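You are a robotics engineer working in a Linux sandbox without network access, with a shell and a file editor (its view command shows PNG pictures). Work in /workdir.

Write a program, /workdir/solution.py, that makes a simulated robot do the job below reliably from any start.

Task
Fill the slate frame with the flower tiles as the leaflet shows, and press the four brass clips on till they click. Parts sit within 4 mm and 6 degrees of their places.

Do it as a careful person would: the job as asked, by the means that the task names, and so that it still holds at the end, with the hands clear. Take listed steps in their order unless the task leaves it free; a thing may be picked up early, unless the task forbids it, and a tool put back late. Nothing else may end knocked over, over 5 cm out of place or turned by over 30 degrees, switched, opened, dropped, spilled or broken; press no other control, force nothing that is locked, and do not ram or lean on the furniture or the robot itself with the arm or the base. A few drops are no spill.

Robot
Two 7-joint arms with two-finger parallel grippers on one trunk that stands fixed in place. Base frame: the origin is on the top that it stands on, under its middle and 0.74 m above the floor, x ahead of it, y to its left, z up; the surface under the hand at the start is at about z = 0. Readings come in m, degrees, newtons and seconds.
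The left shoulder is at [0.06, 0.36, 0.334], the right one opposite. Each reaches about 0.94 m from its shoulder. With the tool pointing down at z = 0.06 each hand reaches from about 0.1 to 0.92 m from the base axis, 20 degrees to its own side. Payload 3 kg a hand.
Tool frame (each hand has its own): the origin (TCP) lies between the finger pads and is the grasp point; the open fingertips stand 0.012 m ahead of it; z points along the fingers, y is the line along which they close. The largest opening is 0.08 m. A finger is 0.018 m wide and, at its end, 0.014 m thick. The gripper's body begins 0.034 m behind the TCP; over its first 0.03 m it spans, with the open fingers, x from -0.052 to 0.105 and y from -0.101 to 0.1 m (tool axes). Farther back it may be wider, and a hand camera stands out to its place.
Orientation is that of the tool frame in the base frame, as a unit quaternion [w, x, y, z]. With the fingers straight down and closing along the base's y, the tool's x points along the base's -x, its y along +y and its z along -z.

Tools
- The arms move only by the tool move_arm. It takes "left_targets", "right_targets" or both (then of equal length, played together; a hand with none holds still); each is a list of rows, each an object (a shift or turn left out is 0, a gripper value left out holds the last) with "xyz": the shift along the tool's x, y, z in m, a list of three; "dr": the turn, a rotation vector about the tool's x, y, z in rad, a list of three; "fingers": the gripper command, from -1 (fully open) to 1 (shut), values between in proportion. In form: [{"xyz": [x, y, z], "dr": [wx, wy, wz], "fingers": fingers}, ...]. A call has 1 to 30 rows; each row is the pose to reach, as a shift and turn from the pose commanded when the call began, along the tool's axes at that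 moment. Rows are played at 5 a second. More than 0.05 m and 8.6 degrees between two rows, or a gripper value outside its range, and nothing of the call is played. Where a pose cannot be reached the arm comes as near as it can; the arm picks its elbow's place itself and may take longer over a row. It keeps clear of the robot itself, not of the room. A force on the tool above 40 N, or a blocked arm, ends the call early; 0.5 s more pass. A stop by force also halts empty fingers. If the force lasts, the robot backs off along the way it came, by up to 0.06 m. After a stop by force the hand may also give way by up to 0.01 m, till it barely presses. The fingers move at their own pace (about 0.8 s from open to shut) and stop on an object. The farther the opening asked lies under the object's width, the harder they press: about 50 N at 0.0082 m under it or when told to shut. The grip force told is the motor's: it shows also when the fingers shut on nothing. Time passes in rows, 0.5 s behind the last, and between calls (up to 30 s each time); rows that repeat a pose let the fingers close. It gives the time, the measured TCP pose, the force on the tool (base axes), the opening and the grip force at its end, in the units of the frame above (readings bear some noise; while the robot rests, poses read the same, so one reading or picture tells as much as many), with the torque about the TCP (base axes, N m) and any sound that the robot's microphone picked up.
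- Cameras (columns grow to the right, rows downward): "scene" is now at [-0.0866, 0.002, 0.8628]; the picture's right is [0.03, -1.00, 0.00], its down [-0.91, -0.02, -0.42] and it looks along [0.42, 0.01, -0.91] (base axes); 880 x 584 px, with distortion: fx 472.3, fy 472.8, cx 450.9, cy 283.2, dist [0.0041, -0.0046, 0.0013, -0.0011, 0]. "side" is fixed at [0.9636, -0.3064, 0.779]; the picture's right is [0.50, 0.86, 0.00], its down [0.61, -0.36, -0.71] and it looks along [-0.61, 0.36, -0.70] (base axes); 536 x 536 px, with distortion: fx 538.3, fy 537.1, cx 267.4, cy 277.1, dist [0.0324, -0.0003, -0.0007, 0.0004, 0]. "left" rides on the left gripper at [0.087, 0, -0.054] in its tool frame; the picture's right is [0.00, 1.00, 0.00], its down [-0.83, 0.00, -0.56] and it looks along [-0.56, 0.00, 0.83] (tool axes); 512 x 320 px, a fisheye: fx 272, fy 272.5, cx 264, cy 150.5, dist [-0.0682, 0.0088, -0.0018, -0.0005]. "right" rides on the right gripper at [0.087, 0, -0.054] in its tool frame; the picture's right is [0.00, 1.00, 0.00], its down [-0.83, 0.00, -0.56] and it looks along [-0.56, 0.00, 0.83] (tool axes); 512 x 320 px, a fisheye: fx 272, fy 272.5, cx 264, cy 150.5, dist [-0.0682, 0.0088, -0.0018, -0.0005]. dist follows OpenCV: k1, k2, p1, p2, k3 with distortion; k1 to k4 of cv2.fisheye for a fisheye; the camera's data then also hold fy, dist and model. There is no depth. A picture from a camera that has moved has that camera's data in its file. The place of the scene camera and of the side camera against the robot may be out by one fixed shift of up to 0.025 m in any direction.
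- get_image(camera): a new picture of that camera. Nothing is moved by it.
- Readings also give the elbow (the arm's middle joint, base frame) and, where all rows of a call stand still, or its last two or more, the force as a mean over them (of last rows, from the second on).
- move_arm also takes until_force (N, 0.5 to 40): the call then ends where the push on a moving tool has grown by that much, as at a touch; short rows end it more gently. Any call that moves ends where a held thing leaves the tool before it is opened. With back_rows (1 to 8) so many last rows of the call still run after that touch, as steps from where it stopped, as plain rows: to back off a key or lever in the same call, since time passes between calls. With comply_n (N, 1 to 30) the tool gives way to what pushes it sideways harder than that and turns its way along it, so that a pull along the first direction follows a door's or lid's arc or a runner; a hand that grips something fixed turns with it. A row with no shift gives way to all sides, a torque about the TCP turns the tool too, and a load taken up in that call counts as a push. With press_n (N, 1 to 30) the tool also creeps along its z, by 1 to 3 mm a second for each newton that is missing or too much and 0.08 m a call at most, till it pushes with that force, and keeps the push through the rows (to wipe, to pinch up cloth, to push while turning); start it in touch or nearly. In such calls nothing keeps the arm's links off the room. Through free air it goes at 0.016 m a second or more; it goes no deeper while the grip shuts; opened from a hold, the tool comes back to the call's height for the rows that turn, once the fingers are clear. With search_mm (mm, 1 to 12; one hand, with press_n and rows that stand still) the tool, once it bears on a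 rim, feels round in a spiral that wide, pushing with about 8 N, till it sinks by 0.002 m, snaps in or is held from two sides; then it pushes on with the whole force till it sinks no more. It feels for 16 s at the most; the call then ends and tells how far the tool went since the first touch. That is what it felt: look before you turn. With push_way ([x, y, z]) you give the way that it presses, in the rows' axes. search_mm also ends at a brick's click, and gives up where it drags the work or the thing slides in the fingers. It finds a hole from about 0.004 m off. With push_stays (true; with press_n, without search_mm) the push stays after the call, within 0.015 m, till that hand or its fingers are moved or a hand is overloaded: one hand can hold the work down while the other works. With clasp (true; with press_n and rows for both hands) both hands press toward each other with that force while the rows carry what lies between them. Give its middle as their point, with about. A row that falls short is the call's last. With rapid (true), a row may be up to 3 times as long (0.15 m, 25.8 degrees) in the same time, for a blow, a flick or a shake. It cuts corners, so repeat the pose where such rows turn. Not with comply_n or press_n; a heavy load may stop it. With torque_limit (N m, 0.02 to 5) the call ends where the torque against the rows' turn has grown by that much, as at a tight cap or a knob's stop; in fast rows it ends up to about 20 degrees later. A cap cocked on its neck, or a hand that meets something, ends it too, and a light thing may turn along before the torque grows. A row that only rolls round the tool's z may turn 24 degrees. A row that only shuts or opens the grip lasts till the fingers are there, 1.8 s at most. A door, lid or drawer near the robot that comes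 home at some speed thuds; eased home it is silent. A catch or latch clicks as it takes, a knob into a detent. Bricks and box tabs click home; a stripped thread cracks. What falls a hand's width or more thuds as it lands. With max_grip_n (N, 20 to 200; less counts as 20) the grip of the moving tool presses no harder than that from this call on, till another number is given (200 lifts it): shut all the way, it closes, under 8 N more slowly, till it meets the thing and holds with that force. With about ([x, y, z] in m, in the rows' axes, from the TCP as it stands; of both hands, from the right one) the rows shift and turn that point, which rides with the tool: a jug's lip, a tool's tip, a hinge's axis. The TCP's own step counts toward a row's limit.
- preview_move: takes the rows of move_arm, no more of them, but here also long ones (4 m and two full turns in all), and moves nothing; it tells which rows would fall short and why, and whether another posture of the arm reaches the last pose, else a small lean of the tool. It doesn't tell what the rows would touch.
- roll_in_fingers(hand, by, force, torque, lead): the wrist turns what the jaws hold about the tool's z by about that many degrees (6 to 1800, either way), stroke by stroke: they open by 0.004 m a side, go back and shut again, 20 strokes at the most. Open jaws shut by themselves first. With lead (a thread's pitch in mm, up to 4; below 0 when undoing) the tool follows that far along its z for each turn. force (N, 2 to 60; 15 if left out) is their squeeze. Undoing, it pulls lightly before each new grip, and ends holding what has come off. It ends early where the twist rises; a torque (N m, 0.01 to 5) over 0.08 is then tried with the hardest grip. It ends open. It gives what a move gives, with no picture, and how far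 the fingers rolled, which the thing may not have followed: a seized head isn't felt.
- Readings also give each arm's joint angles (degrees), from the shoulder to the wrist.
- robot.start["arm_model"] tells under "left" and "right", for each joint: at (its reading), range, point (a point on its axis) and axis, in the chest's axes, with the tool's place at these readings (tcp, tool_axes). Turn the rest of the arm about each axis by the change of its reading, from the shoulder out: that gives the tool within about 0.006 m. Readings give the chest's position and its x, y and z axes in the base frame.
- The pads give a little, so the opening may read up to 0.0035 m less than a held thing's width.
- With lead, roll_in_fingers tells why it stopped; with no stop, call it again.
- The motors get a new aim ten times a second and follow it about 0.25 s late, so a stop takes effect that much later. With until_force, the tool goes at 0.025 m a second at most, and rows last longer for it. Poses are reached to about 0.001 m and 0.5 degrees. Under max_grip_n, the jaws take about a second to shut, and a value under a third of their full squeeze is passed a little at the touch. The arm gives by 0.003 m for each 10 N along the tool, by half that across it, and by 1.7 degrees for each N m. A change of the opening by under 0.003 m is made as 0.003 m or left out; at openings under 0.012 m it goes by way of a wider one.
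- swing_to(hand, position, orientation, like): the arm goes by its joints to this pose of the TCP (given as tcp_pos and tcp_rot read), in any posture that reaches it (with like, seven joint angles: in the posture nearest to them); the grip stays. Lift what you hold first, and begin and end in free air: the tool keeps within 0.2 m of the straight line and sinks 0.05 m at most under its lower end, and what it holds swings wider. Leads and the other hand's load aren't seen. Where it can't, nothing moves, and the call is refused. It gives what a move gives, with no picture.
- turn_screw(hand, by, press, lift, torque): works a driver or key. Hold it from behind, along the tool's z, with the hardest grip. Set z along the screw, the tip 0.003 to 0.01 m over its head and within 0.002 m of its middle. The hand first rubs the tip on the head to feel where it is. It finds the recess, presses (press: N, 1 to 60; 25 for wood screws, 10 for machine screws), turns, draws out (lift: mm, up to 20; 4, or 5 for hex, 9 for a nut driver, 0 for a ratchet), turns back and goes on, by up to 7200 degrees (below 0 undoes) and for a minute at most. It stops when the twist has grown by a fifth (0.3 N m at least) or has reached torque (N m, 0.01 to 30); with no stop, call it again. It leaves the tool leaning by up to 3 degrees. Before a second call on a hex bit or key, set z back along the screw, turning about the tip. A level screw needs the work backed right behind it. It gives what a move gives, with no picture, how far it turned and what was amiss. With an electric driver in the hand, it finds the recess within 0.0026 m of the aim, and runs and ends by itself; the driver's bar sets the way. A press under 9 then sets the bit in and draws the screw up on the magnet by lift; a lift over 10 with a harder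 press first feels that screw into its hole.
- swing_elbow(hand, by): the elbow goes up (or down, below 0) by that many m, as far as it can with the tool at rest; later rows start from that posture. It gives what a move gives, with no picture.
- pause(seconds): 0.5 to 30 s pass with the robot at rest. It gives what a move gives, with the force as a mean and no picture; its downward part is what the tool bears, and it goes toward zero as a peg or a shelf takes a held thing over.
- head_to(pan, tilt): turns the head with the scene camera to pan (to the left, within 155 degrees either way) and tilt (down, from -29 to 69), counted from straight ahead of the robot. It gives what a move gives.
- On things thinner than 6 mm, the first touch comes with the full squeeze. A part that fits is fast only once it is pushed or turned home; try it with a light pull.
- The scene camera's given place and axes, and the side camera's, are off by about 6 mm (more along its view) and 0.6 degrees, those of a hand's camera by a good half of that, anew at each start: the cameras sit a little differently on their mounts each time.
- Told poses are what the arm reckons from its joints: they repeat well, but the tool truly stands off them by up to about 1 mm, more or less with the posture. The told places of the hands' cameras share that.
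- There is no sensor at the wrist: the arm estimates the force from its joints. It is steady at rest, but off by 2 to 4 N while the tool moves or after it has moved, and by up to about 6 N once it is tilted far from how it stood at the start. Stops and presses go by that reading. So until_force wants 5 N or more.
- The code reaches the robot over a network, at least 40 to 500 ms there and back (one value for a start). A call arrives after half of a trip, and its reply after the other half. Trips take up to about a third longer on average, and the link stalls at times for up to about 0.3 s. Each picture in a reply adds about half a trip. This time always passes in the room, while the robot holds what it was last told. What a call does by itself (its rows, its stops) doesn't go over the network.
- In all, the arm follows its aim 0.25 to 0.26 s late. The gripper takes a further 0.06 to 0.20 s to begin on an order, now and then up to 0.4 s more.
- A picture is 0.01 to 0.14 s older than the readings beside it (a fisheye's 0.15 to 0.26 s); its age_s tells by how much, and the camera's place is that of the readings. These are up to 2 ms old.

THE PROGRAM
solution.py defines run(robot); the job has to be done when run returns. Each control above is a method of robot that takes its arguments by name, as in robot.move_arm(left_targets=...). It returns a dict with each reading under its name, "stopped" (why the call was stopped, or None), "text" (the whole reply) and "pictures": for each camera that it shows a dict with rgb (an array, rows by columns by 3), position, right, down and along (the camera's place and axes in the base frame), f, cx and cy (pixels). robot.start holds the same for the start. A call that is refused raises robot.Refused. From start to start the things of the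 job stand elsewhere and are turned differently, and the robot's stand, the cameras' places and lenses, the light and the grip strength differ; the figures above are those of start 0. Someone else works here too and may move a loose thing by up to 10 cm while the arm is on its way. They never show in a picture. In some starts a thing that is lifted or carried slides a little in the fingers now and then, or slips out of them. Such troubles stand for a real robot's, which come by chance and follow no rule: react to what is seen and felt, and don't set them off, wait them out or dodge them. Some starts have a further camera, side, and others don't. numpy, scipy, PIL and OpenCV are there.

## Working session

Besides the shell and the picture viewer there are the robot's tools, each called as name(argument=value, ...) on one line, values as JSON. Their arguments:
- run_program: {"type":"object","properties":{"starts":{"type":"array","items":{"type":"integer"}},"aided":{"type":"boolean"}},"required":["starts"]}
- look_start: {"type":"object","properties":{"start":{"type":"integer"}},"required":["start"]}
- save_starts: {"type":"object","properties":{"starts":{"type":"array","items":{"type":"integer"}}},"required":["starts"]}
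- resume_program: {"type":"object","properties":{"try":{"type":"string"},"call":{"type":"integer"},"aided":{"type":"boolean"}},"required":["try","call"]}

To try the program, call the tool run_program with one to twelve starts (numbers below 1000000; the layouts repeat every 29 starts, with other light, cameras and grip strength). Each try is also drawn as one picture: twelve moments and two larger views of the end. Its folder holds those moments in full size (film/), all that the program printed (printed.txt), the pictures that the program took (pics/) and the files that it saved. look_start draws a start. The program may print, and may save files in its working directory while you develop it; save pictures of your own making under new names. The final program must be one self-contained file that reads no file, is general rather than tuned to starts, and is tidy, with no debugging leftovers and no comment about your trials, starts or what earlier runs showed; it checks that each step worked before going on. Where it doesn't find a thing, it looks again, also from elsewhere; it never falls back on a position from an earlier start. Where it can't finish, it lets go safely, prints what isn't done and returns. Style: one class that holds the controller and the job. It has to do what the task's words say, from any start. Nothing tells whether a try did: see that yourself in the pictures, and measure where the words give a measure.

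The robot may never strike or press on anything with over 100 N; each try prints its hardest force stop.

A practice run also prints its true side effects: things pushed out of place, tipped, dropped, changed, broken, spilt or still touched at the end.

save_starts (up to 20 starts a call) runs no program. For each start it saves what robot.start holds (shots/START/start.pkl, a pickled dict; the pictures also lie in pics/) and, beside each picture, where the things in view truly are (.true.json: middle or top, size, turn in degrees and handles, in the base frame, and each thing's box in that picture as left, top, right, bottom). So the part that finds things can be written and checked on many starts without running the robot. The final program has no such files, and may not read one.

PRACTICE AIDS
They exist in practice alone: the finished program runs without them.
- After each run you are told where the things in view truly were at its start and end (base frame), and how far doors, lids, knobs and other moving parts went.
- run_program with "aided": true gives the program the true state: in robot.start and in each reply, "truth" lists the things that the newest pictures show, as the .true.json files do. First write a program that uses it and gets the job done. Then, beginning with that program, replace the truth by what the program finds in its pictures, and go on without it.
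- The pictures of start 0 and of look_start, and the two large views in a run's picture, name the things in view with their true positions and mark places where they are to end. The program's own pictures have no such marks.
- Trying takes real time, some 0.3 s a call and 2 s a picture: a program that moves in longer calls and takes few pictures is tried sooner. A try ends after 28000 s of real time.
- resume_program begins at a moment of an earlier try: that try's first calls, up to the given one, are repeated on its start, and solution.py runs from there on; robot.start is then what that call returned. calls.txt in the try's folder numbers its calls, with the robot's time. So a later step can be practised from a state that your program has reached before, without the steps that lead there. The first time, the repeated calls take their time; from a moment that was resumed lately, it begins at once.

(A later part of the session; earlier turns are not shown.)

View /workdir/v/a.png

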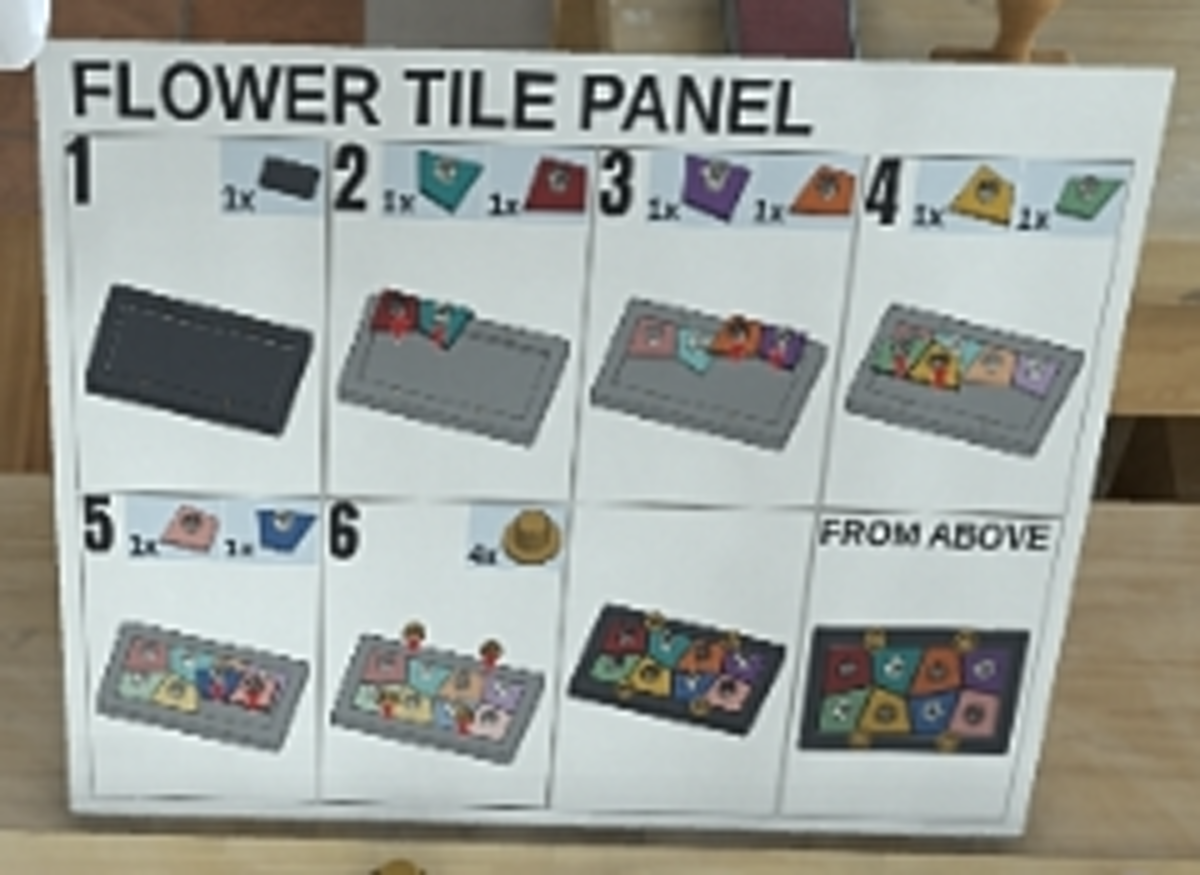

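View /workdir/v/b.png

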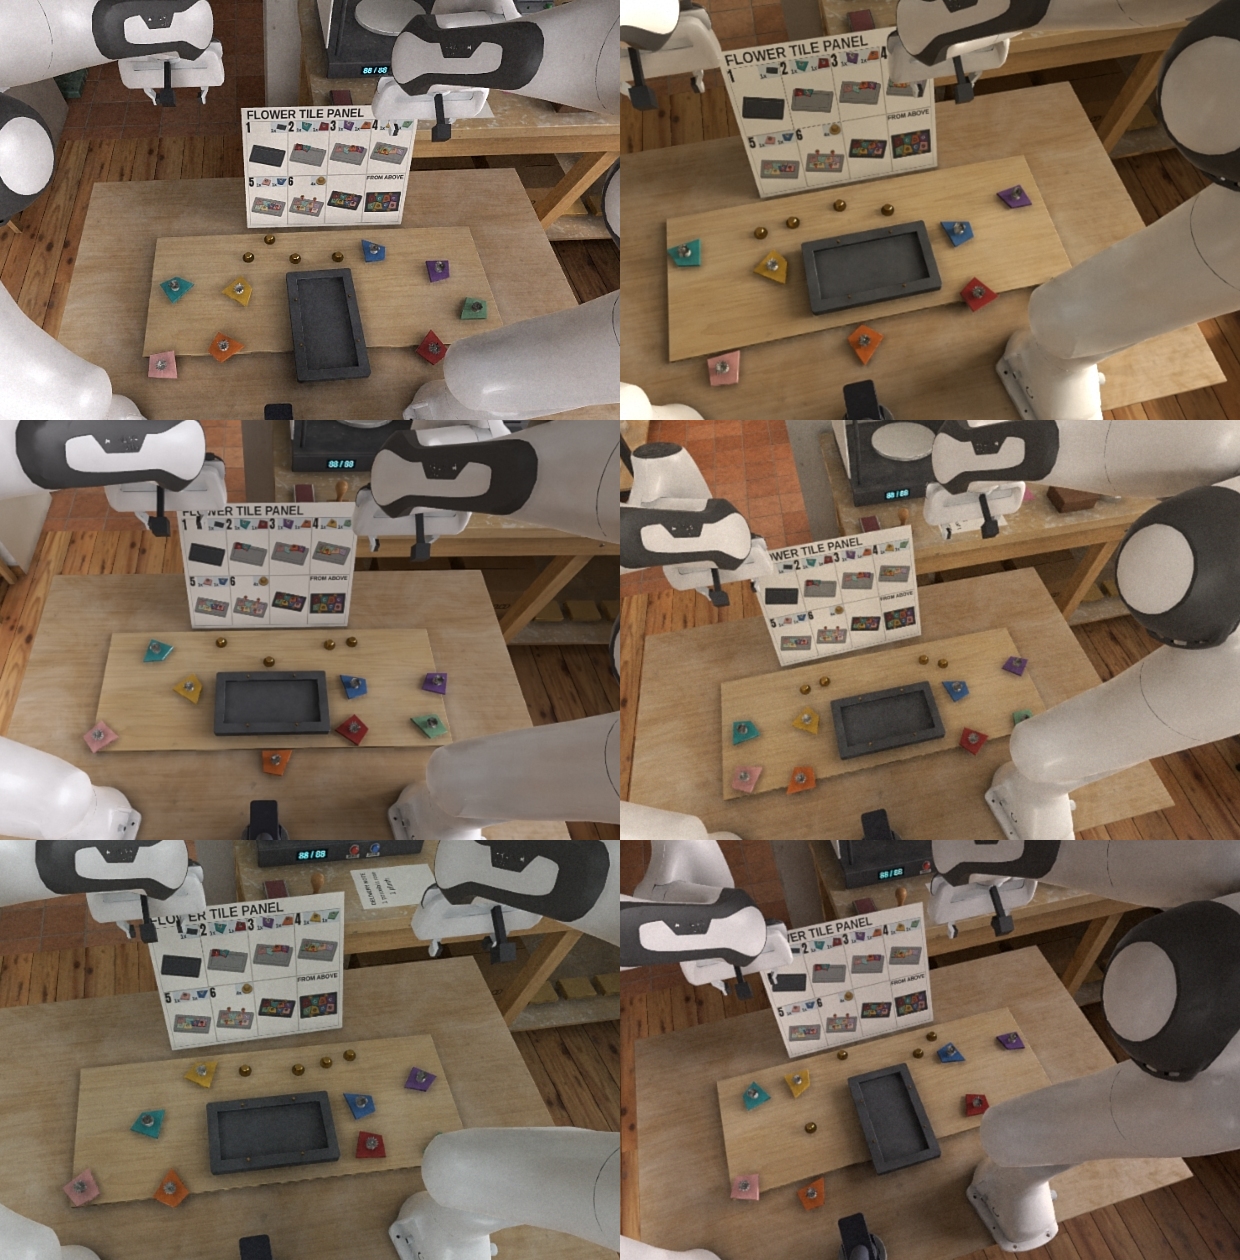

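```bash
cd /workdir; python3 - <<'E'
import json,pickle,glob
for s in range(0,29):
    T={}
    for c in ('scene','side','left','right'):
        for x in json.load(open(f'/workdir/shots/{s}/pics/000_{c}.true.json'))['things']:
            T[(x['name'],tuple(x['centre']))]=x
    o=[]
    for (n,c),x in sorted(T.items()):
        if any(k in n for k in('tile','frame','clip')) and 'leaf' not in n:
            o.append(f"{n[:3]}({c[0]*1000:.0f},{c[1]*1000:.0f},{c[2]*1000:.0f}|{x['yaw']:.0f}"+(f" T{x['tilt']}" if x['tilt'] else '')+")")
    print(s,' '.join(o))
S={}
for s in range(40):
    for x in json.load(open(f'/workdir/shots/{s}/pics/000_scene.true.json'))['things']:
        S.setdefault(x['name'],set()).add(tuple(x.get('size',[])))
for k,v in S.items():print(k,v)
E
```

```text
0 blu(324,-281,28|29) bra(441,-108,20|-125) bra(501,-223,20|124) bra(503,-105,20|-64) bra(510,-5,20|-92) gre(246,-388,28|119) ora(177,-75,21|137 T10) pin(245,289,26|37) pur(499,-325,28|143) red(169,-217,19|-114 T12) sla(320,-70,28|-90) tea(385,343,28|-144) yel(369,125,26|-125)
1 blu(464,-266,28|-13) bra(454,-174,20|-18) bra(454,-64,20|149) bra(463,56,20|-57) bra(517,-1,20|-126) gre(289,-477,28|74) ora(223,115,26|47) pin(183,254,20|9 T14) pur(399,-424,28|-1) red(196,-353,23|123 T15) sla(271,-121,27|-178 T1) tea(385,239,28|136) yel(369,75,26|-125)
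2 blu(363,-274,28|0) bra(454,-136,20|-176) bra(456,148,20|144) bra(467,76,20|35) bra(489,-33,20|84) gre(180,-425,21|46 T15) ora(167,-27,14|-56) pin(172,246,14|94) pur(420,-424,28|-80) red(218,-273,26|19) sla(320,-70,28|-90) tea(431,307,28|-80) yel(369,125,26|-125)
3 blu(363,-224,28|0) bra(440,-16,20|151) bra(489,-175,20|34) bra(497,-234,20|174) bra(501,108,20|176) gre(259,-389,28|22) ora(182,-26,14|79) pin(239,379,26|48) pur(376,-427,28|164) red(245,-211,26|-142) sla(320,-20,28|-90) tea(472,266,28|-11) yel(369,175,26|-125)
4 blu(350,-287,28|0) bra(443,-278,20|-77) bra(449,112,20|57) bra(462,57,20|-28) bra(468,-228,20|-99) gre(219,-425,28|90) ora(201,150,26|-102) pin(233,279,26|73) pur(392,-475,28|139) red(207,-280,26|39) sla(307,-82,28|-90) tea(367,279,28|100) yel(356,112,26|-125)
5 blu(340,-273,28|-2) bra(454,-154,20|51) bra(464,-222,20|9) bra(469,-31,20|-35) bra(475,-282,20|142) gre(216,-420,28|52) ora(208,154,26|132) pin(236,326,26|125) pur(379,-425,28|-36) red(237,-274,26|-112) sla(302,-68,28|-92) tea(368,197,28|164) yel(479,73,26|-21)
6 blu(433,-368,28|-179) bra(331,41,20|-122) bra(460,-286,20|-19) bra(502,-341,20|-72) bra(517,-88,20|139) gre(178,-515,21|-151 T14) ora(169,75,14|91) pin(226,218,26|-11) pur(417,-541,28|-91) red(261,-378,26|-110) sla(296,-160,27|-180 T1) tea(460,164,28|-151) yel(468,37,26|-167)
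7 blu(455,-36,28|-117) bra(431,81,20|-139) bra(496,112,20|-82) bra(502,178,20|-39) bra(504,305,20|-35) gre(201,-217,28|145) ora(224,343,26|172) pin(289,439,26|26) pur(383,-272,28|131) red(159,-51,19|-125 T13) sla(311,117,28|-91) tea(435,446,28|-45) yel(363,311,26|-126)
8 blu(363,-374,28|0) bra(464,-374,20|-175) bra(472,-194,20|-30) bra(489,-71,20|132) bra(521,-302,20|-166) gre(256,-528,28|141) ora(202,73,25|-72 T16) pin(219,220,26|43) pur(400,-551,28|150) red(195,-364,23|62 T13) sla(263,-201,27|167 T1) tea(416,186,28|-157) yel(369,25,26|-125)
9 blu(451,-281,28|74) bra(450,143,20|61) bra(464,89,20|169) bra(491,36,20|169) bra(493,-29,20|-9) gre(182,-453,22|-159 T17) ora(216,121,26|-123) pin(221,315,26|149) pur(385,-478,28|24) red(200,-295,26|-176) sla(314,-77,28|-90) tea(361,256,28|-56) yel(363,117,26|-125)
10 blu(363,-324,28|0) bra(437,-72,20|-44) bra(515,-256,20|-97) bra(522,-162,20|-155) bra(526,-31,20|91) gre(230,-445,28|-47) ora(216,55,26|-86) pin(222,273,26|43) pur(434,-477,28|11) red(186,-306,21|141 T13) sla(229,-145,27|174 T1) tea(410,221,28|101) yel(478,63,26|-76)
11 blu(434,-269,28|-179) bra(450,130,20|138) bra(454,77,20|-110) bra(512,-129,20|-5) bra(520,64,20|177) gre(227,-394,28|-79) ora(192,127,22|107 T14) pin(200,240,24|-127 T14) pur(410,-443,28|43) red(261,-278,26|-110) sla(320,-70,28|-90) tea(378,322,28|-73) yel(369,125,26|-125)
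12 blu(468,-305,28|-22) bra(325,92,20|-78) bra(370,-338,20|-164) bra(409,74,20|2) bra(495,-205,20|132) gre(242,-446,28|51) ora(177,28,21|-52 T13) pin(258,232,26|-135) pur(390,-467,28|52) red(168,-148,14|163) sla(320,-120,28|-90) tea(456,222,28|47) yel(490,70,26|-153)
13 blu(342,-144,28|129) bra(443,-186,20|130) bra(458,-18,20|-154) bra(478,-97,20|-95) bra(487,205,20|143) gre(226,-276,28|-175) ora(232,159,26|107) pin(217,418,26|-38) pur(357,-309,28|-94) red(154,-155,14|-22) sla(222,20,27|-178 T1) tea(386,399,28|-124) yel(350,176,26|38)
14 blu(385,-356,28|-62) bra(442,-89,20|-3) bra(479,-142,20|104) bra(485,-204,20|175) bra(494,-298,20|-37) gre(214,-511,28|149) ora(228,11,26|68) pin(197,249,26|84) pur(401,-466,28|162) red(252,-350,26|-110) sla(242,-167,27|167 T1) tea(479,95,28|-44) yel(450,-18,26|-176)
15 blu(467,-329,28|127) bra(455,-135,20|173) bra(473,101,20|-144) bra(508,-172,20|139) bra(523,-223,20|180) gre(255,-516,28|34) ora(264,79,26|-50) pin(198,207,23|16 T24) pur(449,-442,28|17) red(318,-352,26|167) sla(320,-120,28|-90) tea(409,235,28|105) yel(483,-7,26|146)
16 blu(363,-274,28|0) bra(347,147,20|137) bra(432,-104,20|25) bra(456,80,20|97) bra(507,-235,20|-176) gre(218,-378,28|-49) ora(178,79,20|-129 T15) pin(204,287,25|-145 T16) pur(369,-475,28|-75) red(172,-225,14|40) sla(320,-70,28|-90) tea(366,292,28|-102) yel(491,150,26|96)
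17 blu(363,-274,28|0) bra(467,-231,20|93) bra(479,44,20|154) bra(497,100,20|141) bra(521,-83,20|-116) gre(235,-388,28|133) ora(167,179,14|-68) pin(287,260,26|153) pur(343,-482,28|10) red(198,-285,23|122 T16) sla(320,-70,28|-90) tea(411,275,28|121) yel(369,125,26|-125)
18 blu(498,-321,28|129) bra(395,-340,20|-54) bra(438,-174,20|35) bra(473,-240,20|-103) bra(501,-124,20|-23) gre(241,-447,28|-108) ora(178,74,20|-122 T15) pin(247,191,26|-154) pur(458,-434,28|121) red(188,-325,22|-68 T12) sla(320,-120,28|-90) tea(386,229,28|-155) yel(435,81,26|-123)
19 blu(363,-324,28|0) bra(437,-156,20|128) bra(489,64,20|-30) bra(503,-289,20|83) bra(514,5,20|31) gre(199,-462,26|146 T14) ora(196,96,23|-130 T16) pin(306,241,26|-60) pur(423,-468,28|-121) red(261,-328,26|-110) sla(320,-120,28|-90) tea(421,249,28|40) yel(369,75,26|-125)
20 blu(431,-277,28|42) bra(518,-123,20|25) bra(519,80,20|176) bra(522,-40,20|163) bra(522,28,20|-78) gre(201,-360,26|-106 T18) ora(255,319,26|-2) pin(164,234,14|39) pur(433,-387,28|-135) red(169,-60,14|30) sla(320,-70,28|-90) tea(360,277,28|-26) yel(369,125,26|-125)
21 blu(457,-167,28|-133) bra(438,-277,20|-91) bra(476,27,20|-113) bra(493,-56,20|-125) bra(494,-249,20|60) gre(262,-483,28|39) ora(162,17,19|-1 T12) pin(244,208,26|-170) pur(457,-400,28|-18) red(225,-367,26|102) sla(210,-138,27|3 T1) tea(376,247,28|75) yel(355,40,26|-126)
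22 blu(363,-374,28|0) bra(445,-319,20|-156) bra(478,-159,20|91) bra(491,-102,20|-67) bra(517,-208,20|144) gre(201,-535,26|-55 T15) ora(174,52,14|1) pin(226,192,26|144) pur(383,-558,28|-173) red(193,-416,22|-163 T15) sla(240,-150,28|119) tea(385,183,28|-51) yel(476,13,26|-144)
23 blu(435,-173,28|91) bra(330,-169,20|50) bra(437,53,20|8) bra(488,118,20|-106) bra(506,13,20|-62) gre(277,-312,28|45) ora(175,263,14|-30) pin(248,364,26|-96) pur(427,-358,28|170) red(170,-100,14|-165) sla(320,30,28|-90) tea(496,251,28|90) yel(326,254,26|-43)
24 blu(363,-274,28|0) bra(418,-31,20|15) bra(459,-266,20|18) bra(505,-213,20|-47) bra(509,41,20|59) gre(182,-394,22|-80 T11) ora(165,145,14|-66) pin(263,306,26|-145) pur(423,-403,28|85) red(261,-278,26|-110) sla(206,-70,26|-87 T8) tea(424,308,28|145) yel(427,126,26|94)
25 blu(409,-252,28|-54) bra(324,-229,20|110) bra(433,-152,20|-3) bra(503,-135,20|-10) bra(504,53,20|42) gre(264,-367,28|-65) ora(214,149,26|-9) pin(241,343,26|17) pur(392,-455,28|170) red(234,-242,26|-51) sla(268,-16,27|-176 T1) tea(370,268,28|52) yel(360,139,26|-125)
26 blu(363,-274,28|0) bra(474,-155,20|126) bra(476,-95,20|94) bra(489,-244,20|159) bra(501,-16,20|-2) gre(221,-411,28|-53) ora(171,88,14|-66) pin(261,187,26|49) pur(445,-373,28|-141) red(261,-278,26|-110) sla(320,-70,28|-90) tea(393,297,28|-127) yel(404,130,26|144)
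27 blu(363,-374,28|0) bra(445,-100,20|-44) bra(463,7,20|75) bra(482,-338,20|-148) bra(507,-151,20|-49) gre(198,-495,25|-85 T18) ora(167,152,14|-26) pin(190,21,22|34 T15) pur(415,-565,28|146) red(193,-369,22|-147 T15) sla(320,-170,28|-90) tea(365,238,28|-177) yel(337,44,26|-114)
28 blu(363,-274,28|0) bra(452,-244,20|-92) bra(455,57,20|-104) bra(478,-179,20|-112) bra(485,109,20|-96) gre(230,-456,28|174) ora(249,198,26|-112) pin(195,297,23|-61 T13) pur(442,-419,28|127) red(199,-276,24|117 T17) sla(320,-70,28|-90) tea(366,312,28|-134) yel(389,144,26|-104)
slate frame {(0.268, 0.16, 0.033)}
green flower tile {(0.062, 0.063, 0.032)}
yellow flower tile {(0.074, 0.063, 0.029)}
blue flower tile {(0.068, 0.062, 0.032)}
pink flower tile {(0.062, 0.062, 0.029)}
red flower tile {(0.062, 0.064, 0.029)}
teal flower tile {(0.07, 0.063, 0.032)}
orange flower tile {(0.068, 0.063, 0.029)}
purple flower tile {(0.061, 0.057, 0.032)}
brass clip {(0.03, 0.03, 0.016)}
tile panel leaflet {(0.42, 0.193, 0.265)}
rubber stamp {(0.062, 0.032, 0.078)}
delivery note {()}
ink pad {(0.09, 0.06, 0.014)}
panel ware board {(0.84, 0.33, 0.012)}
```

look_start(start=22)

```text
time_s: 0.0
left_tcp_pos: [0.5567, 0.0605, 0.3085]
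left_tcp_rot: [0.0, 0.0, 1.0, 0.0]
left_contact_force: [0.0, 0.0, 0.0]
left_torque: [0.0, 0.0, 0.0]
left_grip_width: 0.08
left_grasp_force: 0.1
left_joint angles: [26.7, 6.7, 4.6, 113.6, -0.6, 59.7, 31.5]
left_elbow: [0.1629, 0.3008, 0.6379]
right_tcp_pos: [0.4119, -0.4363, 0.291]
right_tcp_rot: [0.0, -0.001, 1.0, -0.002]
right_contact_force: [0.0, 0.0, 0.0]
right_torque: [0.0, 0.0, 0.0]
right_grip_width: 0.08
right_grasp_force: 0.2
right_joint angles: [-13.8, -30.9, 1.6, 155.4, 0.8, 55.4, -13.0]
right_elbow: [-0.028, -0.3361, 0.648]
chest position: [-0.0001, -0.0001, 0.334]
chest axes: [[1.0, 0.0, 0.0], [0.0, 1.0, 0.0], [0.0, 0.0, 1.0]]
head pan, tilt: [-22.0, 64.4]
pictures: runs/003_start22/pics/000_scene.png, runs/003_start22/pics/000_right.png, runs/003_start22/pics/000_left.png, runs/003_start22/pics/000_side.png
```

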